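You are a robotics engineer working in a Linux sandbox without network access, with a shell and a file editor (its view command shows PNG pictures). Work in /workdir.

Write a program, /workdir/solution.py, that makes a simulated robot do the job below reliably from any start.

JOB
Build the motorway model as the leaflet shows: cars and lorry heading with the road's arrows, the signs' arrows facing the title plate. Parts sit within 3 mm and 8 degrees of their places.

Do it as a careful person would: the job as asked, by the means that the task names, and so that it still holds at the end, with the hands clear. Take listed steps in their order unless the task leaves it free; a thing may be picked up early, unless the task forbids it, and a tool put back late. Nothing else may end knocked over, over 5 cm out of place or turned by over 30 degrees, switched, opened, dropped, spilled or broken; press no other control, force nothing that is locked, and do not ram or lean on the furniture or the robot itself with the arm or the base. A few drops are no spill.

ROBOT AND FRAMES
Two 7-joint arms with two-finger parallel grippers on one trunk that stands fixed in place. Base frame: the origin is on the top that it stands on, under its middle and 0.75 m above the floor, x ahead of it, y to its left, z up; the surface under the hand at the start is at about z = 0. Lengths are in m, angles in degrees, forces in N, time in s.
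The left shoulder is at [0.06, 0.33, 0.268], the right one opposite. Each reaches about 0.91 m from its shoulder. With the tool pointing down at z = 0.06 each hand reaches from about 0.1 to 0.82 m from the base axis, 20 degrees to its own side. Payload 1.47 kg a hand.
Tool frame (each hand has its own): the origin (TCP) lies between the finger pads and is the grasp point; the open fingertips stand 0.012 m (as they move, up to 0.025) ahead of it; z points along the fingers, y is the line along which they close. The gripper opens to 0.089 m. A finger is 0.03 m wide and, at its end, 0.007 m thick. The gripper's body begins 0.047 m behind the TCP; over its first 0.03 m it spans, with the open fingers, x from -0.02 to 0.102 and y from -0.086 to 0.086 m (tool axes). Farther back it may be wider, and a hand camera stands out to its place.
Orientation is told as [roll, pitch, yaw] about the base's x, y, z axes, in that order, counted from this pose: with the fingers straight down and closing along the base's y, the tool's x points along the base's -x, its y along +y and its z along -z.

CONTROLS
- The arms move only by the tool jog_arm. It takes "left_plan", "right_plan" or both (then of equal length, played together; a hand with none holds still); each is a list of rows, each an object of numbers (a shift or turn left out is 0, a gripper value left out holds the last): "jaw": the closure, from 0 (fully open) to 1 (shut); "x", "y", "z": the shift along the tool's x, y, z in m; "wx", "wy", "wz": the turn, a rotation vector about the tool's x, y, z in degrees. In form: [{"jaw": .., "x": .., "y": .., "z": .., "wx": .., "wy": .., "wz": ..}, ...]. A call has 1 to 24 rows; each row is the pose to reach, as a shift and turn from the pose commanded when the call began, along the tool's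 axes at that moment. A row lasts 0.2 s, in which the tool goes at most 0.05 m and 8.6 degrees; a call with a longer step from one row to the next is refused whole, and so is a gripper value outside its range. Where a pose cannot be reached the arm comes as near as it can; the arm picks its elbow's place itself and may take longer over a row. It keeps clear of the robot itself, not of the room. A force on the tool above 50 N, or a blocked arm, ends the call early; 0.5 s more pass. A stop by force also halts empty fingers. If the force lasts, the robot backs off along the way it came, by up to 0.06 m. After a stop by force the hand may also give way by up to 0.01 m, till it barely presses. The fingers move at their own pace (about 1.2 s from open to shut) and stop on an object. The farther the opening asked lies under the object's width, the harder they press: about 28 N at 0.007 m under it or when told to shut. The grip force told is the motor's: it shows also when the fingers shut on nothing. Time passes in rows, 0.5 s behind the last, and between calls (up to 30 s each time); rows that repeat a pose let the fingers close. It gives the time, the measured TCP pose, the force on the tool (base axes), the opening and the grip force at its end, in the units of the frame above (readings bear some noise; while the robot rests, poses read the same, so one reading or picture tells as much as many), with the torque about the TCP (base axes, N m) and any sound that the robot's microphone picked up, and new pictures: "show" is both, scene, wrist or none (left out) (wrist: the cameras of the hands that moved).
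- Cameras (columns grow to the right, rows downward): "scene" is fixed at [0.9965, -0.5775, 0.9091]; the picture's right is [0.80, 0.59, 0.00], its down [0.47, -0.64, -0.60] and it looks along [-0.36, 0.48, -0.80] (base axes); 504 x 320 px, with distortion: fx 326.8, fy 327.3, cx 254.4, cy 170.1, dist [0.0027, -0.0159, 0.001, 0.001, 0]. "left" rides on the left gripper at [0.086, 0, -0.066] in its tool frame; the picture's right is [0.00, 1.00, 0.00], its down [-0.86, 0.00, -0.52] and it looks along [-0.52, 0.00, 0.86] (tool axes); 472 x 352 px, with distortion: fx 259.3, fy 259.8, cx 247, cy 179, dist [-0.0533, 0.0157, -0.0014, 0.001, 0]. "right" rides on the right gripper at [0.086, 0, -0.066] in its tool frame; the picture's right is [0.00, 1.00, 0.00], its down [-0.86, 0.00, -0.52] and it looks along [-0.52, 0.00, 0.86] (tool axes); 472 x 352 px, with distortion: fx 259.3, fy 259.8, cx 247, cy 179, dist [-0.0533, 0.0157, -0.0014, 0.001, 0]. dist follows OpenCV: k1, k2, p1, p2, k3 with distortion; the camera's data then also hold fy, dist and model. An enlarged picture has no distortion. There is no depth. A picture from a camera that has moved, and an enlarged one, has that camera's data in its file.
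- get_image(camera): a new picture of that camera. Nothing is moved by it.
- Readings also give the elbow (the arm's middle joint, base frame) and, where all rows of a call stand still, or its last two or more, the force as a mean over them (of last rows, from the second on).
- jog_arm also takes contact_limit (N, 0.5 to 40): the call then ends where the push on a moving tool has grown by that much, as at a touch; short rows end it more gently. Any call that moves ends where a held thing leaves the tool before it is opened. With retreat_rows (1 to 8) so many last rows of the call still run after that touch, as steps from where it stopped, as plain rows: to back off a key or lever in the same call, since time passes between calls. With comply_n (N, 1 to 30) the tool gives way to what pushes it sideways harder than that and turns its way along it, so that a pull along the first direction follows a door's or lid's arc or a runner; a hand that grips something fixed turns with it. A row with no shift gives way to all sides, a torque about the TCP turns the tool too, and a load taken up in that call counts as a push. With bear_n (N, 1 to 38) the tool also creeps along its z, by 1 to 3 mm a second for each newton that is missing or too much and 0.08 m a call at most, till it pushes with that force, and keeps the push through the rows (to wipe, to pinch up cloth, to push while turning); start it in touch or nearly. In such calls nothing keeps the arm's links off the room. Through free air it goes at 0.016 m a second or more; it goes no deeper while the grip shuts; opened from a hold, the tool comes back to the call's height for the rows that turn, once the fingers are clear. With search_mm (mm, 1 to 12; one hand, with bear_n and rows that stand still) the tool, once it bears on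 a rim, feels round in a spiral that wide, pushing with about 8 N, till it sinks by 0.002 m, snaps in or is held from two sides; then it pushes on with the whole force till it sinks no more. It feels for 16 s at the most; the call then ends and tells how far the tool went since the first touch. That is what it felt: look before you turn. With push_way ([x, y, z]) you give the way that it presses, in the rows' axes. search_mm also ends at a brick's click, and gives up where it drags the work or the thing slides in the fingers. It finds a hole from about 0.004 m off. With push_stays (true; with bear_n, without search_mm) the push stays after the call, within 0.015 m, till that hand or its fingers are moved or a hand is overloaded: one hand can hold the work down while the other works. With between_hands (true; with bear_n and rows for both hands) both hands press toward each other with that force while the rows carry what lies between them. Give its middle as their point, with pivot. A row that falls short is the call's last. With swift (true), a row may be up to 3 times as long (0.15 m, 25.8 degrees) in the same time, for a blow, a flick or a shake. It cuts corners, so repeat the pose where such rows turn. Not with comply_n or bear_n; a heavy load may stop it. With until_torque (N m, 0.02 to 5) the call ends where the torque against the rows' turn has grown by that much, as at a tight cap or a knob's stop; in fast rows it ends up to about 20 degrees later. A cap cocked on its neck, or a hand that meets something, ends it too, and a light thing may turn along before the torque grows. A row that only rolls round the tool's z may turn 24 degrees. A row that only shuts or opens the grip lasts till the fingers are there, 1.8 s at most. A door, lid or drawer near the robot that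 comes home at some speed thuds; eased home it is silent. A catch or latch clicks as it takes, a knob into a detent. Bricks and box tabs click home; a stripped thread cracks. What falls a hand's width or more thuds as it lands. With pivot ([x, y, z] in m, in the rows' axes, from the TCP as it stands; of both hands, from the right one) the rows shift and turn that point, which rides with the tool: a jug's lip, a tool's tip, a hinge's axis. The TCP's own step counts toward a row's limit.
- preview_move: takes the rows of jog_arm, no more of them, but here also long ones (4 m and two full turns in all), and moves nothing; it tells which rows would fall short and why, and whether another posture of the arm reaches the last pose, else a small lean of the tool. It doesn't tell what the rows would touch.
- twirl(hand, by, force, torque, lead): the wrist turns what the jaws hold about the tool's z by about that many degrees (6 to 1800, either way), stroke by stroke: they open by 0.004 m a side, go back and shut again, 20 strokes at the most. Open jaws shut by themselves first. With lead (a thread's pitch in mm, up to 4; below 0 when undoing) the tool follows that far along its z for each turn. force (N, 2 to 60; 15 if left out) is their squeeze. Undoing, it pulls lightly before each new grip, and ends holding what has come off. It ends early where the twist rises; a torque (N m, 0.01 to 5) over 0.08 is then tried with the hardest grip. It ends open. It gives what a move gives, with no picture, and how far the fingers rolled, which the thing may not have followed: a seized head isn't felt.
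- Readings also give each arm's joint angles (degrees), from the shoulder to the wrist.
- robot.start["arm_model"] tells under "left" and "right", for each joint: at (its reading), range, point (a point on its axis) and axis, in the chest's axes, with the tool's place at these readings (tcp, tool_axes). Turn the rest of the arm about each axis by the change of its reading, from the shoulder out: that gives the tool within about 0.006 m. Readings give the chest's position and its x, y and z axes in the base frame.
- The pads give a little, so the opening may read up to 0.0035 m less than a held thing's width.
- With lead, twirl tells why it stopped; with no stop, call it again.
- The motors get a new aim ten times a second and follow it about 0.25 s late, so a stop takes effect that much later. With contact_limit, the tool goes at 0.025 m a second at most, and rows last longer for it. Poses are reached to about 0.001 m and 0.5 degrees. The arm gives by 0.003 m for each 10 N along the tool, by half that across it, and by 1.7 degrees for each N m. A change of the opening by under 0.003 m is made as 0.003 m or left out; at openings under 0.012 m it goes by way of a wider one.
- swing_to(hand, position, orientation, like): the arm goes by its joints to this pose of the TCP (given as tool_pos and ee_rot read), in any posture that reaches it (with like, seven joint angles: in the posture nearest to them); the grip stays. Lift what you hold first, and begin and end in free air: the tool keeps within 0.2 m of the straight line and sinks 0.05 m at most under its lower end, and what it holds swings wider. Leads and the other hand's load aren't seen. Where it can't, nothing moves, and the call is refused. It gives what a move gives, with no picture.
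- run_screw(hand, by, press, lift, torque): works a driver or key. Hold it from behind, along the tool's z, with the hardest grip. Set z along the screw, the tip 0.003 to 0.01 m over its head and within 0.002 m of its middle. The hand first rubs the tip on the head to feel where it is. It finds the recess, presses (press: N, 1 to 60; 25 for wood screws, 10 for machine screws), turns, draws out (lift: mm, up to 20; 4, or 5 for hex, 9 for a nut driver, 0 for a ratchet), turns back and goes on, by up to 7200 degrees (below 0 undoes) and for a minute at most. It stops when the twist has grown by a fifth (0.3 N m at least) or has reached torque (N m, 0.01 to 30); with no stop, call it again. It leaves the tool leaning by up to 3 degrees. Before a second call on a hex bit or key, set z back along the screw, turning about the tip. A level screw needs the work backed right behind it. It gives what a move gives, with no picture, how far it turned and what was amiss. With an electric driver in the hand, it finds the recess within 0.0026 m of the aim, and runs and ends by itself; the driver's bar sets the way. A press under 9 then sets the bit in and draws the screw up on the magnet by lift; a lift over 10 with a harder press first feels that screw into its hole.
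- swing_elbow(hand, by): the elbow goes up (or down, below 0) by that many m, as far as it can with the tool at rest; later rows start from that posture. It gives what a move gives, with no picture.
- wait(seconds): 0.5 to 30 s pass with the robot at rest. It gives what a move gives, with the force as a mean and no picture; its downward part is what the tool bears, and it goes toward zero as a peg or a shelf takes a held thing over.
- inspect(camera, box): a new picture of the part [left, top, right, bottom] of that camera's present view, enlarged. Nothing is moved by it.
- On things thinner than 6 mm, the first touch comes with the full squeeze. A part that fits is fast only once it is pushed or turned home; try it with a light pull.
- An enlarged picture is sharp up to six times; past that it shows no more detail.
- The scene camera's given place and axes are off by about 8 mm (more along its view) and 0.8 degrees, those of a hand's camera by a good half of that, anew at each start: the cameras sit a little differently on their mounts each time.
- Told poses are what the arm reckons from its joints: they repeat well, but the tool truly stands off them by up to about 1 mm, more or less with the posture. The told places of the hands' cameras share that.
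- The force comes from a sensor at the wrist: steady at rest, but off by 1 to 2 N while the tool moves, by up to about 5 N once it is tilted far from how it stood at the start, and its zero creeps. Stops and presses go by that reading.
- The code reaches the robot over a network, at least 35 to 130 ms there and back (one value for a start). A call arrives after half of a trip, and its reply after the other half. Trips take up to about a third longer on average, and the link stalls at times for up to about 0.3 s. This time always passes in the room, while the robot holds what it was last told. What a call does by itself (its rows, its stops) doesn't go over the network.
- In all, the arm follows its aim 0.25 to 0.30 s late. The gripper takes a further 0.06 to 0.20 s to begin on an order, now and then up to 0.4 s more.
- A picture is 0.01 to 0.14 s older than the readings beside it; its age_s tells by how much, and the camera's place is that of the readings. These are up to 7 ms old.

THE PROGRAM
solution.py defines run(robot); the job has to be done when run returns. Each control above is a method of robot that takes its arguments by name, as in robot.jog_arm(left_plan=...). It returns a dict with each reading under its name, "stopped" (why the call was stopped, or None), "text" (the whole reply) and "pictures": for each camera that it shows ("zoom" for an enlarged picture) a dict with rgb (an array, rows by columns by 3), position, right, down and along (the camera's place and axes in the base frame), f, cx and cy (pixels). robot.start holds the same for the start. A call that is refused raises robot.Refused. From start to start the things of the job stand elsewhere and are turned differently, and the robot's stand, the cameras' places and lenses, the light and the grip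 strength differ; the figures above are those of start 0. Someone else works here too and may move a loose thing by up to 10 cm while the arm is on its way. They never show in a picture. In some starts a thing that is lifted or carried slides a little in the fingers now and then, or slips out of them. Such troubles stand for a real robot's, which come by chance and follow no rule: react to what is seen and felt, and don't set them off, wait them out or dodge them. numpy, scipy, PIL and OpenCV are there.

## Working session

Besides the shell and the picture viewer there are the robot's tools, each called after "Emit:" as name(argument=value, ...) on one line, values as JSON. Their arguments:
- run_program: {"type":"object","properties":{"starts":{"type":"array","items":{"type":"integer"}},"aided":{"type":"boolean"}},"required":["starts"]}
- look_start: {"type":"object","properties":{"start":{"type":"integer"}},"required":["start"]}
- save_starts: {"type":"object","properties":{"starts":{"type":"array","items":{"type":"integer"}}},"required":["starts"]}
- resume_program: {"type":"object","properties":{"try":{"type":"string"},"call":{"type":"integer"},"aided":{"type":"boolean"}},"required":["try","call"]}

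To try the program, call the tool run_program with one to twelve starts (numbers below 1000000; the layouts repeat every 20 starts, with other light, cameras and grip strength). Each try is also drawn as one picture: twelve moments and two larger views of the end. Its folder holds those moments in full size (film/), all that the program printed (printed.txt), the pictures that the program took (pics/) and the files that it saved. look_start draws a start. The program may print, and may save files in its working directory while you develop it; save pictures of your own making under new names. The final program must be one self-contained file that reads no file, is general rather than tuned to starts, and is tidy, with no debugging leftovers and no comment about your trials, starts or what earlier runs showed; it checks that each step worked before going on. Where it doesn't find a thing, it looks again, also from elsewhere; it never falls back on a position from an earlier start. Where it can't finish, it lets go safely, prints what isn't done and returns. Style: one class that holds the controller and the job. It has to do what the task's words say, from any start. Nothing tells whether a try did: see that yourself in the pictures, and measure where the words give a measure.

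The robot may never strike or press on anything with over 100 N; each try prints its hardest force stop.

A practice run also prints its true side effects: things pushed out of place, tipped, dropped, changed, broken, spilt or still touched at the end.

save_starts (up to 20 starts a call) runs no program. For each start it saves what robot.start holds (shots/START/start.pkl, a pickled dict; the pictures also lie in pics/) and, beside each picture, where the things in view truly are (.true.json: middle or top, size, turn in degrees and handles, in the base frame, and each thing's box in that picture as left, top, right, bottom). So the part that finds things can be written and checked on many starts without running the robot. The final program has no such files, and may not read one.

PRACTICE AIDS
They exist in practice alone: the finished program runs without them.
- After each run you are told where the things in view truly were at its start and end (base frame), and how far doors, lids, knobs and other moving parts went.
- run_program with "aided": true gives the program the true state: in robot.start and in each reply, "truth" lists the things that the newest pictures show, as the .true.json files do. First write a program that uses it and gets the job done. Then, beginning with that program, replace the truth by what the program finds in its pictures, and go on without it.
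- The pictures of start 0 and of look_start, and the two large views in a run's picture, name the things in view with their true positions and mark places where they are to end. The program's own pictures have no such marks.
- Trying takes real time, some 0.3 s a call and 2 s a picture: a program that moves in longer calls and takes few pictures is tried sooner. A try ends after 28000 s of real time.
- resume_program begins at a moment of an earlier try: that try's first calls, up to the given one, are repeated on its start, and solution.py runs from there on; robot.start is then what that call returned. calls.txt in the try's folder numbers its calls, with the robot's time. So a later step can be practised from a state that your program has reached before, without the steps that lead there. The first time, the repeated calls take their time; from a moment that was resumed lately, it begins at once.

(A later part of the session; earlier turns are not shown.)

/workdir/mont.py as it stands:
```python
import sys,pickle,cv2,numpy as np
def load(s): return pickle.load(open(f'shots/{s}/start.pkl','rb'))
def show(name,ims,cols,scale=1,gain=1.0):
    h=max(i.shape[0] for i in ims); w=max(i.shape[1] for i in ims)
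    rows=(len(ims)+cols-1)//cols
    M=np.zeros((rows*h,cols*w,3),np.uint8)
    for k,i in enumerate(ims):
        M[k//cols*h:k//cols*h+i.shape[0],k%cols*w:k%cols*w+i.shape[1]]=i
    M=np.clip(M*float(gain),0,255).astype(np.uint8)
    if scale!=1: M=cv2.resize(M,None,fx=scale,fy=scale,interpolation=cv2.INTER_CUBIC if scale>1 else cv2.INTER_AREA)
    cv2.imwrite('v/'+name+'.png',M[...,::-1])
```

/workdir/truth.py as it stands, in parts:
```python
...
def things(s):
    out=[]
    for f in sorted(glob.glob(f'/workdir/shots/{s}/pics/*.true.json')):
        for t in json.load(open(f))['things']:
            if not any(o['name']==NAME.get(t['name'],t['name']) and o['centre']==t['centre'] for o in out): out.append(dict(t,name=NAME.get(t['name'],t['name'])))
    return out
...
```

```bash
cd /workdir; cat fake.py; for k in 15 17 2; do echo == $k; grep -v -E '^ (cal|seat|load|base)' fk/$k.txt | cut -c1-220 | head -50; done
```

```text
from dev import *
import dev
from truth import things
from mont import load
import copy
COL={k:np.array(v[0],float) for k,v in PAINTS.items()}; COL['mat']=np.array([105.,88,68]); COL['table']=np.array([165.,175,188]); COL['white']=np.array([175.,185,190])
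_build=dev.build
def keep(solids,marks=(),*a,**k):
    r=_build(solids,marks,*a,**k); r.solids=list(solids); r.marks=list(marks); return r
dev.build=keep
DIRS=unit(np.array([d for d in product((-1,0,1),repeat=3) if any(d)],float))
def faces(shape):
    if not hasattr(shape,'faces'):
        shape.faces=[]
        for b in shape.solids:
            P=b.corners if b.rounding==0 else (b.corners[:,None]+b.rounding*DIRS).reshape(-1,3)
            h=ConvexHull(P); shape.faces.append((P[h.simplices],h.equations[:,:3],b.colour))
    return shape.faces
def render(items,cam,f,c,size,rng):
    S=2; im=np.zeros((size[1]*S,size[0]*S,3),np.uint8)+110; back=inverse(cam); L=unit(np.array([.3,.4,1]))
    def poly(P,col):
        if (P[:,2]<.01).all(): return
        if (P[:,2]<.01).any():
            Q=[]
            for a,b in zip(P,np.roll(P,-1,0)):
                if a[2]>=.01: Q.append(a)
                if (a[2]>=.01)!=(b[2]>=.01): Q.append(a+(b-a)*(.01-a[2])/(b[2]-a[2]))
            P=np.array(Q)
        u=(P[:,:2]/P[:,2:]*f+c+.5)*S-.5
        if (u.max(0)<0).any() or (u.min(0)>np.array(size)*S).any(): return
        cen=u.mean(0); u=u-.35*np.sign(u-cen)*(np.abs(u-cen)>.5)
        cv2.fillPoly(im,[np.round(np.clip(u,-1e5,1e5)*16).astype(np.int32)],[float(x) for x in col],cv2.LINE_8,4)
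    todo=[]
    for shape,pose,layer in items:
        T=back@pose; d0=np.linalg.norm(middle_of(shape,T))
        for k,(tri,n,col) in enumerate(faces(shape)):
            lay=layer if layer>=9 or k==0 else 9
            todo.append((lay,-np.linalg.norm(carry(T,tri.reshape(-1,3).mean(0)[None])) if lay==9 and layer<9 else -d0,carry(pose,tri.reshape(-1,3))[:,2].mean(),len(todo),shape,T,pose,k))
    for lay,_,_,_,shape,T,pose,k in sorted(todo,key=lambda t:t[:4]):
        tri,n,col=shape.faces[k]; P=carry(T,tri.reshape(-1,3)).reshape(-1,3,3); nn=n@T[:3,:3].T
        sh=.72+.38*(n@pose[:3,:3].T@L)
        for j in np.flatnonzero((nn*P[:,0]).sum(1)<0): poly(P[j],COL[col]*sh[j])
        for m in shape.marks:
            if not inside(shape.planes[k],m.corners.mean(0)[None],.6*MM)[0]: continue
            C=m.corners
            if len(C)==2: a=np.cross(unit(C[1]-C[0]),m.normal)*.9*MM; C=np.array([C[0]+a,C[1]+a,C[1]-a,C[0]-a])
            Q=carry(T,C)
            if (T[:3,:3]@m.normal)@Q[0]<0: poly(Q,COL[m.colour]*(.72+.38*(pose[:3,:3]@m.normal@L))*(1.3 if m.colour=='grey' else 1))
    im=cv2.resize(im,size,interpolation=cv2.INTER_AREA).astype(np.float32)
    return np.clip(cv2.GaussianBlur(im,(0,0),.5)+rng.normal(0,1.5,im.shape),0,255).astype(np.uint8)
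class Refused(Exception): pass
class Fake:
    Refused=Refused
    def __init__(s,k,trouble=0,seed=0):
        s.rng=rng=np.random.default_rng(k+100*seed); s.trouble=trouble; st=load(k); s.K=dev.kit(); s.t=0; s.npic=0; s.ncall=0; s.events=[]
        T=things(k); B=[t for t in T if t['name']=='base'][0]
        sy=-.3 if k in(4,8,14,15,17,18) else {6:-.05,7:.05,13:-.05,19:-.05}.get(k,0); sx=-.05*(k==19)
        s.base=shift(*B['centre'][:2],.022)@turn('z',B['yaw']); s.mat=shift(.522+sx,sy,.006)
        s.sh=dict(base=dev.model_base(dev.base_pegs()),mat=dev.work_mat(),leaf=dev.leaflet(),table=keep([block('table',900,2400,(-30,0))],(),50,100),pegs=keep(dev.base_pegs()))
        s.leaf=shift(.22+sx+rng.uniform(-.03,.03),sy+rng.uniform(-.08,.0),0)@turn('z',90+rng.uniform(-8,8))@resting(s.sh['leaf'],turn('x',60)); s.table=shift(.27+sx,0,0)
        s.rack=np.array([[(.05+sx,-.75+sy,0),(.275+sx,-.45+sy,.28)],[(.48+sx,-.74+sy,0),(.62+sx,-.6+sy,.04)]])
        s.parts=[]
        for t in T:
            if t['name'] not in s.K: continue
            kd=s.K[t['name']]; c=np.array(t['centre'])
            R=turn('z',t['yaw'])@(kd.rests[1] if t['tilt']>60 else np.eye(4))
            if 1<t['tilt']<60:
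                d=c[:2]-s.mat[:2,3]; ax=np.argmax(np.abs(d)-[.16,.44]); R=turn('yx'[ax],t['tilt']*np.sign(d[ax])*(1,-1)[ax])@R
            P=frame(c-middle_of(kd.shape,R))@R
            if not 1<t['tilt']<60: P[2,3]+=s.floor(c[None])[0]-carry(P,kd.shape.corners)[:,2].min()
            s.parts.append(Record(name=t['name'],kind=kd,shape=kd.shape,pose=P,home=None))
        for n in ['beam','blue sign','green sign','orange sign']+['lamp']*(2-sum(p.name=='lamp' for p in s.parts)):
            kd=s.K[n]
            while True:
                c=np.array([rng.uniform(.39,.47 if n=='beam' else .66)+sx,rng.uniform(-.42,-.17)+sy,.006]); P=frame(c)@turn('z',rng.uniform(0,360))
                if s.free(kd.shape,P,.025): break
            s.parts.append(Record(name=n,kind=kd,shape=kd.shape,pose=P,home=None))
        for n,kd in s.K.items():
            if 'sign' in n: kd.shape.marks.append(patch('white','-y',-1.5,oblong(0,27,4,18)))
            elif kd.mark or 'car' in n: kd.shape.marks.append(patch('dark','-z',0,oblong(0,0,6.7,16.7)))
        s.places=[Record(name=n,pose=shift(x*MM,y*MM,z*MM)@turn('z',a)) for step in STEPS for n,x,y,z,a in step]
        s.arms={h:arm_model(st,h) for h in HANDS}
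        for a in s.arms.values():
            a.q=a.zero.copy(); a.pose=a.tool.copy(); a.w=.089; a.lens=nudged(np.eye(4),np.r_[rng.normal(0,.003,3),rng.normal(0,.005,3)]); a.load=None
        s.st=st; s.start=dict(st,**s.reply(None)); s.start['pictures']=dict(st['pictures'],scene=s.pic('scene'))
    def free(s,shape,P,gap,but=None):
        c=carry(P,shape.cloud)
        return all(box_gap(carry(inverse(q),c),b).min()>gap for q,b in [(p.pose,p.shape.box) for p in s.parts if p is not but]+[(s.base,s.sh['base'].box),(s.leaf,LEAFLET_BULK),(np.eye(4),s.rack)])
    def floor(s,P):
        h=np.zeros(len(P))
        for T,half,z in((s.mat,(.16,.44),.006),(s.base,(.13,.13),.022)): h[(np.abs(carry(inverse(T),P)[:,:2])<half).all(1)]=z
        return h
    def reply(s,stopped):
        r=dict(stopped=stopped,t=s.t,text='',pictures={}); s.ncall+=1
        for h,a in s.arms.items():
            r.update({h+'_tool_pos':a.pose[:3,3].round(4).tolist(),h+'_ee_rot':Rotation.from_matrix((a.pose@DOWN)[:3,:3]).as_euler('xyz',degrees=True).round(1).tolist(),h+'_joint angles':np.degrees(a.q).round(1).tolist(),h+'_grip_width':a.w,h+'_ft_force':[0,0,0],h+'_moment':[0,0,0],h+'_gripper_force':0})
        return r
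    def pic(s,h,box=None):
        p=s.st['pictures'][h]; size=p['rgb'].shape[1::-1]; f=p['f']; c=np.array([p['cx'],p['cy']]); s.npic+=1
        if box: z=size[0]/(box[2]-box[0]); f*=z; c=(c-box[:2])*z
        told=camera_pose(p) if h=='scene' else s.arms[h].pose@s.arms[h].mount
        cam=told@(s.arms[h].lens if h!='scene' else nudged(np.eye(4),np.array([.005,-.005,.008,.008,-.008,.004])))
        it=[(s.sh['table'],s.table,0),(s.sh['mat'],s.mat,1),(s.sh['base'],s.base,2),(s.sh['leaf'],s.leaf,3)]+[(q.shape,q.pose,11 if h!='scene' and q is s.arms[h].load else 9) for q in s.parts]
        if h!='scene':
            w=s.arms[h].w/MM; tip=fingertip(w*MM)/MM
            it.append((keep([block('dark',30,sorted((k*w/2,k*(w/2+8))),(tip-50,tip)) for k in(1,-1)],(),30,50),s.arms[h].pose,10))
        return dict(rgb=render(it,cam,f,c,size,s.rng),f=f,cx=c[0],cy=c[1],position=told[:3,3],right=told[:3,0],down=told[:3,1],along=told[:3,2])
    def get_image(s,camera): return dict(pictures={camera:s.pic(camera)})
    def inspect(s,camera,box): return dict(pictures={'zoom':s.pic(camera,box)})
    def wait(s,seconds): s.t+=seconds; return s.reply(None)
    def note(s,txt):
        if txt not in s.events[-3:]: s.events.append(txt); print('   !!',txt)
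    def seat_of(s,p):
        for pl in s.places:
            if pl.name!=p.name: continue
            for G in s.base@pl.pose@p.kind.turns:
                o=offset(G,p.pose)
                if np.linalg.norm(o[:2])<.012 and o[2]<.02 and np.linalg.norm(o[3:])<.3:
                    e=np.linalg.norm((carry(p.pose,p.shape.box[0]*[.9,.9,0])-carry(G,p.shape.box[0]*[.9,.9,0]))[:,:2],axis=1).max() if p.name=='beam' else np.linalg.norm(o[:2])
                    return G,o[2],e,pl
        return None
    def step(s,a,q,pose,guard):
        a.q,a.pose=q,pose
        if a.load: a.load.pose=pose@a.held
        B=gripper(a.w); back=inverse(pose); pts=carry(pose,lattice(B))
        for p in s.parts:
            if p is not a.load and np.linalg.norm(p.pose[:3,3]-pose[:3,3])<.35:
                if gripper_gap(carry(back@p.pose,p.shape.cloud),B).min()==0: s.note('gripper hits '+p.name)
                if a.load and not s.seat_of(a.load) and overlap(a.load.shape,a.load.pose,p.shape,p.pose)>0: s.note('load hits '+p.name)
        if (pts[:,2]<s.floor(pts)).any(): s.note('gripper hits floor')
        if box_gap(carry(inverse(s.leaf),pts),LEAFLET_BULK).min()==0 or box_gap(carry(inverse(s.leaf),links(a,q[None])[0]),LEAFLET_BULK).min()<.04: s.note('hits leaflet')
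        if box_gap(pts,s.rack).min()==0: s.note('hits rack/cloth')
        if a.load and guard:
            st=s.seat_of(a.load); c=carry(a.load.pose,a.load.shape.corners)
            if st: return st[1]<(.004 if st[2]<.0016 else a.load.kind.peg_height)
            return (c[:,2]<s.floor(c)).any()
    def settle(s,p,rest=None):
        if rest is None:
            R=[r@t for r in p.kind.rests for t in p.kind.turns]+([r@t for r in p.kind.rests for t in p.kind.alike] if p.kind.mark else [])
            rest=max(R,key=lambda r:r[2,:3]@p.pose[2,:3]); up=Rotation.align_vectors([UP],[p.pose[:3,:3]@rest[2,:3]])[0].as_matrix(); rest=frame(axes=up@p.pose[:3,:3])
        m=middle_of(p.shape,p.pose); p.pose=shift(m[0],m[1],s.floor(m[None])[0])@resting(p.shape,rest)
    def disturb(s,a):
        r=s.rng
        if s.trouble and a.load and r.random()<.05*s.trouble:
            d=shift(r.normal(0,.003),0,abs(r.normal(0,.003)))@turn('y',r.normal(0,6)); a.held=d@a.held; a.load.pose=a.pose@a.held; print('   ~~ slide',pp(d))
        if s.trouble and a.load and r.random()<.03*s.trouble:
            p=a.load; a.load=None; a.w=0; P=p.pose
            while True:
                p.pose=shift(*r.normal(0,.06,2))@P; s.settle(p,turn('z',r.uniform(0,360))@p.kind.rests[r.integers(len(p.kind.rests))])
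                if s.free(p.shape,p.pose,.005,p) and p.pose[0,3]<.7: break
            print('   ~~ dropped',p.name,pp(p.pose)); return 'the held thing left the tool'
        L=[p for p in s.parts if p.home is None and all(p is not b.load for b in s.arms.values())]
        if s.trouble and L and not a.load and r.random()<.04*s.trouble:
            p=min(L,key=lambda p:np.linalg.norm(p.pose[:2,3]-a.pose[:2,3])); P=p.pose
            for _ in range(50):
                p.pose=shift(*r.uniform(-.07,.07,2))@P; s.settle(p)
                if s.free(p.shape,p.pose,.015,p) and p.pose[0,3]<.7: print('   ~~ moved',p.name,pp(p.pose)); break
            else: p.pose=P
    def swing_to(s,hand,position,orientation,like):
        a=s.arms[hand]; T=frame(position,Rotation.from_euler('xyz',orientation,degrees=True).as_matrix())@DOWN
        q,c=reach(a,T[None],np.radians(like)); 
        if not np.isfinite(c[0]): raise Refused('no')
        n=int(np.abs(q[0]-a.q).max()/.08)+2; s.t+=.8+np.degrees(np.abs(q[0]-a.q).max())/50; Q=np.linspace(a.q,q[0],n)
        for qq,P in zip(Q,forward(a,Q)[0]): s.step(a,qq,P,False)
        a.pose=T; return s.reply(s.disturb(a))
    def jog_arm(s,left_plan=None,right_plan=None,contact_limit=None,bear_n=None,search_mm=None,push_way=None,**kw):
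        a=s.arms['left' if left_plan else 'right']; rows=left_plan or right_plan; assert 1<=len(rows)<=24; T0=a.pose; s.t+=.5+.2*len(rows); prev=T0
        if bear_n:
            st=s.seat_of(a.load) if a.load else None
            if st and st[2]<(.0016 if not search_mm else .005):
                if search_mm: print('   search needed, off by %.1f'%(st[2]*1e3)); s.t+=5
                s.errs=getattr(s,'errs',[])+[st[2]*1e3]
                a.pose=shift(*(st[0][:3,3]-a.load.pose[:3,3]))@a.pose; a.load.pose=st[0]; a.held=inverse(a.pose)@st[0]; a.load.home=st[3]
            else: s.note('press missed')
            return s.reply(None)
        for r in rows:
            T=nudged(T0,np.array([r.get(k,0) for k in('x','y','z','wx','wy','wz')])*np.repeat([1,np.pi/180],3)); d,an=apart(prev,T); assert d<=.05 and an<=8.6,(d,an)
            if contact_limit: s.t+=max(d/.025-.2,0)
            if d+an>1e-6:
                S=in_steps(prev,[T],.001 if contact_limit and a.load else .01); Q,c=reach(a,S,a.q)
                if not np.isfinite(c).all(): s.note('jog falls short'); return s.reply(None)
                for q,P in zip(Q,S):
                    if s.step(a,q,P,contact_limit): return s.reply('touch')
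                if a.load: a.load.home=None
            prev=T
            if 'jaw' in r:
                w=.089*(1-r['jaw']); s.t+=1
                if w>a.w and a.load:
                    if a.load.home is None: s.settle(a.load)
                    a.load=None
                if w<a.w:
                    for p in s.parts:
                        c=carry(inverse(a.pose)@p.pose,p.shape.skin); c=c[(np.abs(c[:,0])<.015)&(np.abs(c[:,1])<a.w/2)&(c[:,2]<fingertip(a.w))&(c[:,2]>-.03)]
                        if len(c) and r['jaw']==1:
                            Ra=(inverse(a.pose)@p.pose)[:3,:3]; y=Ra[:,np.argmax(np.abs(Ra[1]))]; y=y*np.sign(y[1])
                            fix=frame(axes=Rotation.align_vectors([[0,1,0]],[y])[0].as_matrix()) if p.name!='tree' else np.eye(4); fix=frame(c.mean(0))@fix@frame(-c.mean(0)); c=carry(fix,c)
                            a.held=shift(y=-(c[:,1].max()+c[:,1].min())/2)@fix@inverse(a.pose)@p.pose; w=np.ptp(c[:,1])-.001; a.load=p; p.pose=a.pose@a.held; break
                a.w=max(w,0)
        return s.reply(None)
if __name__=='__main__':
    tr=float(sys.argv[2]) if len(sys.argv)>2 else 0; seed=int(sys.argv[3]) if len(sys.argv)>3 else 0
    for k in map(int,sys.argv[1].split(',')):
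        r=Fake(k,tr,seed); t=time.time(); exec(open('/workdir/tail.py').read().split('#--run')[0],dev.__dict__)
        b=dev.Logged(r); b.run()
        print('== layout',k,'home',sum(p.home is not None for p in r.parts),'robot t %.0f cpu %.0f pics %d calls %d'%(r.t,time.time()-t,r.npic,r.ncall),r.events,'errs',np.round(getattr(r,'errs',[]),1))
== 15
   !! hits rack/cloth
 leaf 0.70 (307.5 -316.7 2.0 | 60.0 0.0 87.7) mat (539.3 -310.9 6.0 | 0.0 0.0 -0.1)
 find 23 views 48s: hedge 309,-52,-89/176, hedge 423,-131,94/86, hedge 350,-3,-135/176, white car 639,135,-13/2, yellow car 558,-132,-86/0, red car 464,132,-127/2, lorry 356,80,-44/0, container 690,-190,-146/169, tree 54
 recheck 0.84 (2.0 -1.5 -0.9 | 0.9 -2.8 -0.8)
 ident hedge 1 looks (310.1 -44.8 6.3 | 1.0 -87.0 89.2)
 recheck 0.89 (-1.3 0.1 1.1 | 1.4 1.6 0.9)
 ident hedge 1 looks (424.1 -133.1 5.7 | -0.0 -0.0 106.0)
 recheck 0.86 (-0.8 -0.5 -1.4 | 2.2 1.5 3.0)
 ident hedge 1 looks (353.1 -3.4 2.9 | -6.6 -4.4 44.1)
t85 p27 plan hedge right cost 0.9 w16 tilt 0>0  0.4s
 recheck 0.90 (1.4 -1.5 0.4 | 0.0 -0.0 0.9)
The hedge is in place.
t107 p30 plan hedge right cost 2.0 w16 tilt 9>15  0.2s
 recheck 0.90 (-0.1 -2.1 0.9 | -0.1 -1.6 0.3)
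The hedge is in place.
t130 p33 plan hedge right cost 17.1 w56 tilt 3>64 STAGE (442.5 -43.8 8.5 | 0.0 -25.0 -90.0) 0.9s
 recheck 0.89 (1.4 -0.3 1.6 | -0.6 -1.3 0.4)
   !! gripper hits floor
 recheck 0.89 (-6.5 -0.1 0.1 | -0.0 -0.0 -0.1)
 recheck 0.86 (-0.8 -0.1 -0.1 | 0.0 0.0 -0.0)
 ident hedge 1 looks (442.2 -31.5 13.2 | 2.2 86.1 -87.7)
t164 p37 plan hedge right cost 8.1 w56 tilt 56>29  0.0s
 recheck 0.90 (-1.4 0.1 0.5 | -0.1 3.5 -0.2)
 recheck 0.89 (-0.7 -0.1 0.4 | -0.1 -0.3 0.2)
Setback: no grip on the hedge: the fingers shut to 50 mm
t176 p39 plan hedge right cost 9.7 w56 tilt 29>60  0.0s
 recheck 0.89 (1.6 0.6 2.3 | 0.6 0.7 -0.3)
Setback: the hedge needs another grip
t184 p40 plan hedge right cost 10.3 w56 tilt 29>60  0.0s
 recheck 0.90 (0.2 -0.2 -0.2 | -0.6 -0.1 0.2)
 recheck 0.90 (-0.1 -0.7 0.1 | 0.4 -0.6 0.2)
Setback: no grip on the hedge: the fingers shut to 48 mm
t196 p42 plan hedge left cost 10.6 w56 tilt 29>60  0.0s
 recheck 0.90 (-0.5 -1.2 -1.3 | -0.2 1.0 0.2)
 recheck 0.89 (0.4 -1.8 -0.4 | 0.9 -0.9 0.0)
Setback: no grip on the hedge: the fingers shut to 48 mm
t214 p44 plan hedge left cost 13.6 w56 tilt 29>60  0.1s
 recheck 0.89 (-0.1 -0.2 0.2 | -1.1 -0.5 -0.3)
 recheck 0.90 (-0.1 -2.0 0.1 | -0.2 1.1 -0.2)
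Setback: no grip on the hedge: the fingers shut to 48 mm
t225 p46 plan hedge right cost 13.6 w56 tilt 60>29  0.0s
 recheck 0.88 (-1.1 0.7 -0.7 | -0.0 -1.3 -0.2)
 recheck 0.89 (-0.4 -0.2 0.1 | -0.1 0.6 0.6)
Setback: no grip on the hedge: the fingers shut to 50 mm
t243 p48 plan hedge right cost 13.6 w56 tilt 29>60  0.0s
 recheck 0.89 (1.8 0.6 2.2 | 0.2 1.1 -0.5)
Setback: the hedge needs another grip
t251 p49 plan hedge right cost 15.5 w56 tilt 30>60  0.0s
 recheck 0.90 (0.2 -0.1 -0.2 | -0.3 -0.2 0.2)
 recheck 0.90 (-0.0 -0.7 0.1 | 0.4 -0.6 0.2)
== 17
 leaf 0.67 (324.9 -369.5 2.0 | 60.0 0.0 90.9) mat (535.7 -313.3 6.0 | 0.0 0.0 -0.0)
   !! hits rack/cloth
 find 23 views 60s: hedge 428,34,114/0, hedge 266,-29,122/179, hedge 445,-129,11/88, white car 522,59,18/0, yellow car 689,-171,123/8, red car 536,-139,90/0, lorry 377,155,81/10, container 689,-48,148/9, tree 658,90,5/0,
 recheck 0.88 (0.9 -0.8 -0.0 | -0.0 -0.0 -0.2)
 recheck 0.88 (-1.5 2.3 -0.0 | 0.0 0.0 0.5)
 ident hedge 2 looks (428.4 34.1 6.6 | 0.1 0.0 114.2)
 recheck 0.87 (0.3 0.2 -0.4 | -0.8 0.6 0.9)
 recheck 0.83 (1.4 -1.4 -0.2 | 1.0 0.1 -1.2)
 ident hedge 2 looks (266.4 -28.9 0.1 | 0.0 0.0 -57.0)
 recheck 0.88 (-0.7 1.4 0.7 | -0.5 1.5 -0.3)
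 recheck 0.87 (-0.1 -2.2 0.3 | 0.3 0.7 -0.1)
 ident hedge 2 looks (445.9 -129.3 6.1 | -0.0 0.0 9.5)
t94 p30 plan hedge right cost 1.0 w16 tilt 0>0  0.5s
 recheck 0.89 (1.3 0.7 -0.6 | -0.1 -0.0 -0.1)
   !! press missed
 find 1 views 0s: hedge 420,-296,89/3
 recheck 0.39 (3.1 -14.6 0.9 | 0.2 -4.0 -0.1)
Setback: the hedge is not where it was
 recheck 0.63 (-2.0 -0.5 0.1 | 1.4 -0.1 -1.8)
 ident hedge 1 looks (419.8 -306.3 30.1 | -0.3 85.7 84.9)
t124 p36 plan hedge right cost 4.5 w16 tilt 0>0 STAGE (401.9 -60.7 6.0 | 0.0 0.0 30.0) 4.4s
 recheck 0.90 (1.4 0.6 -0.1 | 0.0 -0.0 0.6)
 recheck 0.89 (0.1 0.0 1.0 | -0.1 0.0 -0.4)
t141 p39 plan hedge right cost 7.3 w16 tilt 14>15 STAGE (421.9 39.3 6.0 | 0.0 0.0 -90.0) 3.5s
 recheck 0.90 (-0.5 -1.3 -0.1 | -0.0 -0.0 0.1)
 recheck 0.90 (-0.1 -0.0 0.3 | 0.0 0.0 -0.2)
t160 p42 plan hedge right cost 10.0 w56 tilt 25>60  2.5s
 recheck 0.71 (-0.1 1.7 -0.7 | -4.7 5.1 -0.4)
 recheck 0.78 (-0.1 1.2 -0.1 | -0.8 1.1 0.5)
Setback: no grip on the hedge: the fingers shut to 50 mm
t174 p44 plan hedge right cost 9.7 w56 tilt 61>29  2.4s
 recheck 0.66 (0.3 -2.6 0.4 | 0.3 -2.8 -0.7)
 recheck 0.66 (0.2 -1.4 -0.0 | 0.2 0.5 1.7)
Setback: no grip on the hedge: the fingers shut to 50 mm
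t190 p46 plan hedge left cost 8.9 w16 tilt 14>15  2.5s
 recheck 0.91 (1.5 0.4 -0.0 | -0.0 0.1 -0.0)
 recheck 0.71 (0.4 -2.8 0.1 | -12.3 -0.3 0.5)
Setback: the hedge sits 2.6 mm and 1 degrees off
t226 p50 plan hedge left cost 14.6 w16 tilt 0>0 STAGE (401.9 -60.7 6.0 | 0.0 0.0 30.0) 4.9s
 recheck 0.90 (-1.3 -0.1 0.0 | 0.0 -0.0 0.2)
 recheck 0.90 (0.1 0.1 0.3 | 0.0 -0.0 -0.3)
t245 p53 plan hedge left cost 24.5 w16 tilt 0>0 STAGE (401.9 -60.7 6.0 | 0.0 0.0 30.0) 4.9s
 recheck 0.90 (-0.1 -0.0 -0.0 | 0.0 -0.0 0.2)
 recheck 0.89 (0.1 0.1 0.3 | 0.0 -0.0 -0.3)
t262 p56 plan hedge left cost 34.5 w16 tilt 0>0 STAGE (401.9 -60.7 6.0 | 0.0 0.0 30.0) 4.9s
 recheck 0.90 (0.0 -0.0 -0.0 | 0.0 -0.0 -0.0)
 recheck 0.89 (0.1 0.1 0.3 | 0.0 -0.0 -0.3)
t279 p59 plan hedge left cost 44.5 w16 tilt 0>0 STAGE (401.9 -60.7 6.0 | 0.0 0.0 30.0) 4.8s
 recheck 0.89 (0.0 -0.0 -0.0 | 0.0 -0.0 -0.0)
 recheck 0.90 (0.0 0.3 0.3 | -0.0 -0.0 -0.2)
== 2
 leaf 0.69 (283.3 -48.8 2.0 | 60.0 0.0 95.4) mat (596.7 -8.6 6.0 | 0.0 0.0 -0.1)
   !! hits rack/cloth
 find 23 views 52s: hedge 437,358,-67/88, hedge 454,178,158/1, hedge -, white car 693,200,-30/9, yellow car 553,448,173/11, red car 670,306,-152/0, lorry 372,443,33/8, container 620,385,122/0, tree 599,152,-6/0, tree 520
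 find 36 views 3s: hedge -
 recheck 0.87 (-0.7 0.1 0.4 | -0.3 1.1 0.4)
 recheck 0.88 (-0.5 0.2 -0.7 | 0.4 2.5 0.6)
 ident hedge 2 looks (438.1 359.0 5.9 | 0.5 -0.1 -55.9)
 recheck 0.87 (-0.2 -0.2 0.8 | 0.9 -0.0 1.6)
 recheck 0.89 (-0.5 0.1 0.3 | -0.3 -0.8 -0.9)
 recheck 0.90 (0.7 -0.3 -0.3 | -0.1 1.3 -0.7)
 ident hedge 3 looks (455.1 178.9 6.0 | -0.3 0.6 158.9)
t131 p46 plan hedge left cost 1.0 w16 tilt 0>0  0.4s
 recheck 0.89 (0.1 -0.5 0.8 | -1.0 -0.6 0.0)
   search needed, off by 2.4
The hedge is in place.
t157 p49 plan hedge left cost 1.2 w16 tilt 0>0  0.1s
 recheck 0.89 (-0.1 0.0 0.2 | 0.0 0.1 -0.0)
The hedge is in place.
 find 16 views 2s: hedge -
Setback: no way to bring a hedge
 find 14 views 2s: hedge -
Setback: no way to bring a hedge
 find 16 views 2s: hedge -
Setback: no way to bring a hedge
 find 14 views 2s: hedge -
Setback: no way to bring a hedge
 find 16 views 3s: hedge -
Setback: no way to bring a hedge
 find 14 views 2s: hedge -
Setback: no way to bring a hedge
 find 16 views 3s: hedge -
Setback: no way to bring a hedge
 find 14 views 2s: hedge -
Setback: no way to bring a hedge
 find 16 views 3s: hedge -
Setback: no way to bring a hedge
 find 14 views 2s: hedge -
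Setback: no way to bring a hedge
 find 16 views 3s: hedge -
Setback: no way to bring a hedge
 find 14 views 3s: hedge -
Setback: no way to bring a hedge
Giving up: the hedge does not get to its place
Not in place: hedge, white car, yellow car, red car, lorry, container, tree, tree, tree, post, post, beam, blue sign, green sign, orange sign, lamp, lamp
== layout 2 home 2 robot t 600 cpu 159 pics 232 calls 512 ['hits rack/cloth'] errs [2.4 0.2]
```

```bash
cd /workdir; for k in 14 16 4; do echo == $k; grep -n -E 'is in place' fk/$k.txt | tail -1 | cut -d: -f1 | xargs -I{} tail -n +{} fk/$k.txt | cut -c1-170 | head -32; done
```

```text
== 14
The blue sign is in place.
 seat 0.72 (0.1 -0.0 -0.0 | -0.0 0.3 0.0)
 recheck 0.82 (-0.1 0.7 0.3 | 0.1 -0.0 0.1)
 recheck 0.80 (0.1 0.1 -0.0 | -0.1 0.1 -0.5)
 recheck 0.77 (-0.2 -1.3 0.0 | -0.1 -0.1 0.8)
 ident green sign 3 looks (436.0 -515.3 5.9 | 0.0 0.0 59.1)
t465 p80 plan green sign right cost 0.4 w3 tilt 0>0  0.2s
 recheck 0.83 (0.4 0.6 0.2 | -0.0 0.0 0.2)
 load w2.0 firm 0.78 slid 0.78 (0.5 0.3 -0.1 | -0.1 -0.2 -0.0)
 base sup 0.97 (-0.1 0.2 0.2 | -0.0 0.1 -0.0)
   !! load hits beam
 find 1 views 0s: green sign -
 recheck 0.29 -
 seat 0.29 (2.9 1.0 0.4 | 6.7 -11.6 1.4)
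Setback: the green sign is not where it was
 find 24 views 2s: green sign -
 find 15 views 2s: green sign -
 find 29 views 3s: green sign -
 find 27 views 3s: green sign -
Setback: no way to bring a green sign
 find 24 views 2s: green sign -
Setback: no way to bring a green sign
 find 27 views 2s: green sign -
Setback: no way to bring a green sign
 find 24 views 2s: green sign -
Setback: no way to bring a green sign
 find 27 views 3s: green sign -
Setback: no way to bring a green sign
 find 24 views 2s: green sign -
Setback: no way to bring a green sign
 find 27 views 3s: green sign -
Setback: no way to bring a green sign
== 16
The green sign is in place.
 seat 0.71 (0.8 0.0 1.2 | 0.2 -0.1 0.0)
 recheck 0.85 (0.0 0.2 0.2 | -0.0 0.0 -0.3)
 recheck 0.79 (-0.2 0.1 0.0 | 0.1 -0.0 0.7)
 recheck 0.79 (0.2 -0.6 -0.1 | -0.1 0.0 -0.3)
 ident orange sign 3 looks (624.3 -194.1 5.9 | 0.0 -0.0 166.2)
t571 p92 plan orange sign right cost 0.6 w3 tilt 0>0  0.4s
 recheck 0.80 (-0.1 0.1 0.1 | -0.0 0.0 -0.1)
 load w2.0 firm 0.81 slid 0.80 (-0.2 -0.0 -0.0 | -0.0 0.2 -0.0)
 base sup 0.96 (-0.0 -0.1 -0.1 | -0.0 0.0 0.0)
   !! load hits beam
 find 1 views 0s: orange sign -
 recheck 0.01 -
 seat 0.01 (38.1 -50.6 -72.5 | 77.6 -79.1 -62.6)
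Setback: the orange sign is not where it was
 find 11 views 2s: orange sign 402,66,-89/0
 recheck 0.81 (-0.4 -0.7 0.6 | -0.1 0.6 0.3)
 ident orange sign 1 looks (402.1 66.2 21.6 | -0.3 -0.1 -90.0)
Setback: no way to bring a orange sign
Setback: no way to bring a orange sign
Setback: no way to bring a orange sign
Setback: no way to bring a orange sign
Setback: no way to bring a orange sign
Setback: no way to bring a orange sign
Setback: no way to bring a orange sign
Setback: no way to bring a orange sign
Setback: no way to bring a orange sign
Setback: no way to bring a orange sign
Setback: no way to bring a orange sign
Giving up: the orange sign does not get to its place
Not in place: orange sign, lamp, lamp
== layout 16 home 15 robot t 626 cpu 278 pics 107 calls 454 ['press missed', 'load hits beam'] errs [0.4 1.9 0.1 0.1 0.7 0.1 0.1 0.1 0.1 0.3 0.3 0.4 0.4 0.3 1.1 0.3]
== 4
The post is in place.
 seat 0.71 (0.2 0.1 0.5 | -0.3 -0.1 -0.1)
t394 p64 plan post right cost 20.7 w12 tilt 40>38 STAGE (500.6 -67.6 18.6 | 180.0 84.0 60.0) 0.4s
 recheck 0.78 (-0.4 -0.4 0.1 | -0.4 0.9 2.3)
 load w11.0 firm 0.82 slid 0.86 (0.2 -0.1 0.6 | -0.1 0.4 -0.1)
 recheck 0.79 (-0.2 0.1 0.2 | 0.1 -0.1 0.1)
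t418 p67 plan post right cost 22.8 w12 tilt 5>6 STAGE (500.6 -67.6 18.6 | 180.0 84.0 60.0) 0.6s
 recheck 0.79 (0.3 0.0 -0.2 | -0.1 -0.5 0.2)
 load w11.0 firm 0.73 slid 0.72 (0.1 -0.1 0.0 | -0.0 0.2 0.0)
 recheck 0.79 (0.1 -0.0 -0.0 | 0.0 -0.5 0.2)
t436 p70 plan post right cost 32.7 w12 tilt 5>6 STAGE (500.6 -67.6 18.6 | 180.0 84.0 60.0) 0.5s
 recheck 0.80 (0.3 -0.0 0.2 | -0.1 0.0 -0.1)
 load w11.0 firm 0.69 slid 0.70 (0.1 -0.1 -0.2 | -0.1 -0.2 0.1)
 recheck 0.79 (0.4 0.0 0.2 | -0.1 -0.5 0.2)
t453 p73 plan post right cost 42.7 w12 tilt 5>6 STAGE (500.6 -67.6 18.6 | 180.0 84.0 60.0) 0.6s
 recheck 0.79 (0.1 0.0 -0.1 | -0.0 0.1 -0.1)
 load w11.0 firm 0.67 slid 0.68 (0.0 -0.1 0.0 | -0.1 -0.1 0.1)
 recheck 0.79 (0.4 -0.1 -0.0 | -0.1 -0.7 0.3)
t471 p76 plan post right cost 52.7 w12 tilt 5>6 STAGE (500.6 -67.6 18.6 | 180.0 84.0 60.0) 0.6s
 recheck 0.80 (-0.0 -0.0 -0.1 | 0.0 -0.1 -0.5)
 load w11.0 firm 0.68 slid 0.68 (0.2 -0.1 0.1 | -0.0 0.1 0.0)
 recheck 0.79 (0.1 0.0 -0.1 | 0.0 -0.3 0.0)
t488 p79 plan post right cost 62.7 w12 tilt 5>6 STAGE (500.6 -67.6 18.6 | 180.0 84.0 60.0) 0.6s
 recheck 0.80 (-0.0 -0.0 0.0 | -0.0 0.0 -0.3)
 load w11.0 firm 0.71 slid 0.73 (0.2 -0.1 -0.1 | -0.0 -0.2 0.0)
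 recheck 0.78 (0.3 -0.0 0.1 | 0.0 -0.5 0.1)
t505 p82 plan post right cost 72.7 w12 tilt 5>6 STAGE (500.6 -67.6 18.6 | 180.0 84.0 60.0) 0.5s
 recheck 0.79 (-0.1 -0.0 0.1 | -0.0 0.0 -0.2)
 load w11.0 firm 0.68 slid 0.72 (0.2 -0.1 -0.1 | -0.0 -0.1 0.0)
 recheck 0.78 (0.3 -0.0 0.1 | 0.0 -0.5 0.2)
t522 p85 plan post right cost 82.7 w12 tilt 5>6 STAGE (500.6 -67.6 18.6 | 180.0 84.0 60.0) 0.6s
 recheck 0.79 (0.4 -0.0 0.1 | -0.1 -0.2 -0.1)
```

```bash
cd /workdir; cat truth.py; python3 - <<'E'
from truth import things
for k in range(20):
    T=things(k); B=[t for t in T if t['name']=='base'][0]
    print(k,'base',[round(x*1e3) for x in B['centre'][:2]],round(B['yaw']),' '.join('%s:%d,%d%s'%(t['name'][:3],t['centre'][0]*1e3,t['centre'][1]*1e3,'/%d'%t['tilt'] if t['tilt']>2 else '') for t in T if t['name']!='base' and (k in (2,17,15,4) or t['tilt']>40)))
E
```

```text
import json,glob,numpy as np
NAME={'model base':'base','model hedge':'hedge','white model car':'white car','yellow model car':'yellow car','red model car':'red car','model lorry':'lorry','model container':'container','model tree':'tree','gantry post':'post','model street lamp':'lamp'}
def things(s):
    out=[]
    for f in sorted(glob.glob(f'/workdir/shots/{s}/pics/*.true.json')):
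        for t in json.load(open(f))['things']:
            if not any(o['name']==NAME.get(t['name'],t['name']) and o['centre']==t['centre'] for o in out): out.append(dict(t,name=NAME.get(t['name'],t['name'])))
    return out
if __name__=='__main__':
    for s in range(20):
        T=things(s); print(s,len(T),' '.join('%s(%d,%d,%d%s)'%(t['name'][:2] if 'car' not in t['name'] else t['name'][0].upper(),t['centre'][0]*1e3,t['centre'][1]*1e3,t['yaw'],' T%d'%t['tilt'] if t['tilt']>1 else '') for t in T if t['name'] not in('lamp',)))
0 base [502, 0] 90 red:705,67/90 con:709,288/90 tre:626,567/79
1 base [503, 29] 180 tre:550,586/79
2 base [579, -25] 176 hed:455,179 hed:438,359 hed:242,307 whi:694,200/12 yel:554,448/12 red:671,307 lor:376,442/8 con:621,385 tre:521,197 tre:599,153 tre:525,367 pos:670,-421 lam:597,-315 pos:470,-352 lam:597,-390
3 base [502, 0] 90 pos:506,-492/96
4 base [502, -300] 90 hed:364,58 hed:285,-61 hed:433,-43 whi:670,-22 yel:669,-174 red:462,122 lor:388,156/8 con:505,-114 tre:587,-23 tre:646,118 tre:541,281/78 pos:687,-793/96 lam:597,-615 pos:610,-729 lam:597,-690
5 base [502, 0] 90 
6 base [502, -50] 90 red:553,407/90
7 base [502, 50] 90 
8 base [502, -300] 90 
9 base [502, 0] 90 
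10 base [504, -32] -88 
11 base [502, 0] 90 
12 base [502, 0] 90 
13 base [502, -50] 90 
14 base [502, -300] 90 
15 base [502, -300] 90 hed:424,-132 hed:352,-4/10 hed:310,-53 whi:638,135 yel:557,-133 red:465,133 lor:357,81 con:690,-191/11 tre:587,53 tre:546,-55 tre:681,79 pos:469,-784/96 lam:597,-615 pos:515,-624 lam:597,-690
16 base [502, 0] 90 hed:346,258/90
17 base [502, -300] 90 hed:428,34 hed:266,-30 hed:446,-129 whi:522,59 yel:690,-172/12 red:537,-140 lor:377,156/11 con:689,-48/11 tre:659,90 tre:494,-47 tre:604,81 pos:567,-783 lam:597,-615 pos:597,-550 lam:597,-690
18 base [502, -300] 90 
19 base [452, -50] 90 
```

```bash
cd /workdir; cat runs/007_start5/printed.txt | cut -c1-200 | sed -n 12,110p
```

```text
 recheck 0.81 (1.8 -0.5 -0.0 | 1.4 -0.1 0.6)
 recheck 0.77 (-2.0 -0.0 0.2 | 0.1 0.7 -2.2)
 ident hedge 2 looks (408.5 328.5 6.1 | -0.0 -0.0 58.4)
 recheck 0.76 (0.1 -0.5 0.7 | -1.2 -0.4 -0.3)
 ident hedge 1 looks (347.7 293.6 0.4 | -0.1 0.1 -10.2)
 recheck 0.84 (-0.4 -0.1 -0.0 | -0.0 0.0 0.0)
 ident hedge 1 looks (437.7 190.6 6.0 | -0.0 -0.0 99.0)
t161 p26 plan hedge left cost 0.9 w16 tilt 0>0  0.5s
 recheck 0.84 (-0.2 0.1 0.1 | 0.0 0.0 0.0)
 load w15.9 firm 0.68 slid 0.69 (-0.2 -0.2 0.2 | 0.4 -0.1 -0.1)
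 base sup 0.85 (-1.3 -0.9 0.5 | -0.0 0.1 -0.0)
  #102 jog_arm {'contact_limit': 4} z 57.3 F [-0.1, -0.3, -0.4] stop: stopped in row 2 (left hand): the force on the tool changed by as much as was asked; the commanded pose now lies on the row's line
  #103 jog_arm {'bear_n': 25.0} z 51.1 F [-5.4, 4.5, 22.6] stop: None
 recheck 0.79 (-0.2 -0.5 0.1 | 0.0 -3.0 -0.3)
 seat 0.79 (-1.9 -2.0 -0.5 | -0.2 -3.0 -0.0)
Setback: the hedge sits 2.8 mm and 3 degrees off
-- call 107 real 501
t190 p29 plan hedge left cost 2.1 w16 tilt 2>0  1.6s
 recheck 0.82 (-0.1 1.6 0.5 | -11.4 1.4 0.2)
 load w15.9 firm 0.61 slid 0.66 (-0.2 0.2 0.0 | 1.7 -0.0 -0.1)
 base sup 0.87 (-0.9 -1.4 0.6 | -0.0 0.1 -0.1)
  #122 jog_arm {'contact_limit': 4} z 63.1 F [0.5, 1.5, 0.5] stop: stopped in row 2 (left hand): the force on the tool changed by as much as was asked; the commanded pose now lies on the row's line, a
  #123 jog_arm {'bear_n': 25.0, 'search_mm': 4} z 54.1 F [-0.8, 1.3, 1.7] stop: stopped in row 4 (left hand): it sank and bears again, or is held from two sides; the commanded pose is now the measured
 recheck 0.80 (-0.0 -1.0 -0.1 | -4.1 0.0 0.1)
 seat 0.80 (-4.4 1.1 -2.3 | -6.7 -0.1 0.4)
Setback: the hedge sits 4.7 mm and 1 degrees off
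-- call 127 real 574
t221 p32 plan hedge left cost 2.4 w56 tilt 6>0  1.8s
 recheck 0.68 (1.3 -2.1 0.3 | 3.3 1.5 -2.0)
 load w56.8 firm 0.64 slid 0.68 (-2.5 0.2 1.9 | 0.3 11.2 -0.2)
 base sup 0.89 (-2.5 0.1 0.3 | 0.1 0.1 0.5)
 load w56.8 firm 0.69 slid 0.77 (-5.1 -0.0 3.3 | 0.1 -5.6 0.0)
 base sup 0.85 (-0.1 0.2 0.2 | 0.0 0.1 -0.0)
 load w56.8 firm 0.73 slid 0.80 (3.6 -0.0 -2.8 | 0.5 9.4 -0.4)
 base sup 0.87 (0.2 0.0 0.1 | 0.1 0.1 0.0)
  #150 jog_arm {'contact_limit': 4} z 59.5 F [0.3, 1.4, -0.3] stop: stopped in row 2 (left hand): the force on the tool changed by as much as was asked; the commanded pose now lies on the row's line, 
  #151 jog_arm {'bear_n': 25.0, 'search_mm': 4} z 52.0 F [-4.3, -0.3, 8.5] stop: None
The hedge is in place.
 seat 0.67 (1.3 -0.2 0.2 | 0.9 0.6 -1.0)
-- call 155 real 723
t273 p37 plan hedge left cost 1.0 w16 tilt 0>0  0.1s
 recheck 0.86 (-0.1 -0.0 -0.1 | 0.0 0.0 -0.2)
 load w15.9 firm 0.63 slid 0.72 (-0.4 -2.5 2.0 | -1.8 -0.2 -0.1)
 base sup 0.86 (-1.5 -0.7 0.5 | -0.0 0.0 -1.7)
  #171 jog_arm {'contact_limit': 4} z 52.4 F [0.5, 0.4, 1.0] stop: stopped in row 2 (left hand): the force on the tool changed by as much as was asked; the commanded pose now lies on the row's line, a
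  #172 jog_arm {'bear_n': 25.0} z 51.4 F [-6.5, 5.5, 23.9] stop: None
The hedge is in place.
 seat 0.74 (-1.0 -1.0 -0.1 | 0.9 -2.9 -0.3)
-- call 176 real 778
 ident white car 0 looks (681.3 262.0 6.5 | 11.1 -8.7 131.2)
t301 p40 plan white car left cost 1.3 w18 tilt 14>0  0.3s
 recheck 0.71 (-0.1 -1.0 0.9 | 1.0 -2.9 -0.2)
  #182 jog_arm {'contact_limit': 6} z 115.1 F [0.3, -0.1, -0.1] stop: stopped in row 2 (left hand): the arm was blocked (upper arm on something outside); the commanded pose is now the measured one
  #183 jog_arm {} z 126.4 F [0.3, 0.0, 0.0] stop: stopped in row 1 (left hand): the arm was blocked (upper arm on something outside); the commanded pose is now the measured one
 recheck 0.69 (-0.2 -0.2 0.3 | 0.0 0.6 -0.1)
Setback: no grip on the white car: stopped in row 2 (left hand): the arm was blocked (upper arm on something outside); the commanded pose is now the measured one
-- call 185 real 799
t312 p42 plan white car left cost 2.3 w18 tilt 11>15  0.1s
 recheck 0.70 (0.6 1.0 -0.4 | 0.3 0.2 0.3)
 load w18.0 firm 0.65 slid 0.65 (0.2 -0.0 0.1 | -0.5 0.1 -0.1)
 base sup 0.87 (-1.0 -1.8 0.5 | -0.0 -0.0 -0.1)
  #200 jog_arm {'contact_limit': 4} z 55.0 F [0.4, 0.4, 0.9] stop: stopped in row 2 (left hand): the force on the tool changed by as much as was asked; the commanded pose now lies on the row's line, a
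  #201 jog_arm {'bear_n': 25.0} z 53.5 F [-4.3, 5.4, 24.5] stop: None
 recheck 0.68 (0.5 0.5 1.2 | -0.2 0.0 0.2)
 seat 0.68 (2.7 3.4 0.9 | 0.4 -0.1 0.0)
Setback: the white car sits 3.2 mm and 1 degrees off
-- call 205 real 865
t343 p45 plan white car left cost 1.7 w44 tilt 0>0  0.1s
 recheck 0.68 (0.3 -1.7 0.3 | -1.7 1.0 0.3)
 load w44.0 firm 0.58 slid 0.57 (-0.0 -0.4 -0.5 | 0.3 -0.0 0.1)
 base sup 0.85 (-0.7 -0.1 0.2 | 0.1 -0.0 -0.1)
  #222 jog_arm {'bear_n': 25.0} z 45.5 F [-1.0, -0.2, 1.4] stop: stopped in row 8 (left hand): the force on the tool passed its limit at 50 N (the readings are from after the stop); the commanded pose
 recheck 0.61 (-1.3 -0.3 2.9 | -2.1 -0.6 -1.2)
 seat 0.61 (1.1 1.6 -0.5 | -1.8 -0.6 -0.8)
Setback: the white car sits 2.4 mm and 2 degrees off
-- call 226 real 920
t370 p48 plan white car left cost 1.6 w18 tilt 1>0  0.1s
 recheck 0.75 (0.4 0.9 1.2 | 1.4 0.7 -0.5)
 load w18.0 firm 0.62 slid 0.62 (0.2 0.1 -0.0 | -0.0 -0.1 -0.3)
 base sup 0.89 (-0.9 -1.7 0.4 | -0.0 -0.0 -0.0)
  #242 jog_arm {'contact_limit': 4} z 58.0 F [0.0, -0.1, -0.4] stop: stopped in row 2 (left hand): the force on the tool changed by as much as was asked; the commanded pose now lies on the row's line,
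  #243 jog_arm {'bear_n': 25.0} z 51.9 F [-6.5, 5.8, 23.9] stop: None
 recheck 0.72 (0.4 0.3 0.6 | -1.6 0.1 0.3)
 seat 0.72 (3.7 4.0 1.1 | -1.1 -0.3 -0.1)
Setback: the white car sits 5.7 mm and 0 degrees off
-- call 247 real 967
t397 p51 plan white car left cost 1.7 w44 tilt 1>0  0.1s
 recheck 0.68 (-1.1 -0.2 0.3 | -0.2 0.5 -0.6)
 load w44.0 firm 0.62 slid 0.65 (0.2 0.2 -0.4 | 0.3 -0.8 -0.3)
 base sup 0.78 (-2.4 -1.7 0.6 | 0.0 -0.1 0.4)
  #263 jog_arm {'contact_limit': 4} z 57.7 F [0.1, -0.1, 0.3] stop: stopped in row 2 (left hand): the force on the tool changed by as much as was asked; the commanded pose now lies on the row's line, 
  #264 jog_arm {'bear_n': 25.0, 'search_mm': 4} z 49.0 F [-0.4, 0.4, 1.0] stop: stopped in row 4 (left hand): it sank and bears again, or is held from two sides; the commanded pose is now the measured
 recheck 0.63 (1.1 0.8 2.0 | -0.6 -0.5 -0.3)
 seat 0.63 (-1.5 2.2 0.6 | -1.1 -0.6 -0.1)
Setback: the white car sits 3.1 mm and 1 degrees off
-- call 268 real 1035
t429 p54 plan white car left cost 1.5 w18 tilt 1>0  0.1s
 recheck 0.74 (0.4 0.3 1.2 | -1.3 0.4 0.5)
 load w18.0 firm 0.50 slid 0.59 (0.3 1.0 -1.3 | 3.1 0.1 0.0)
```

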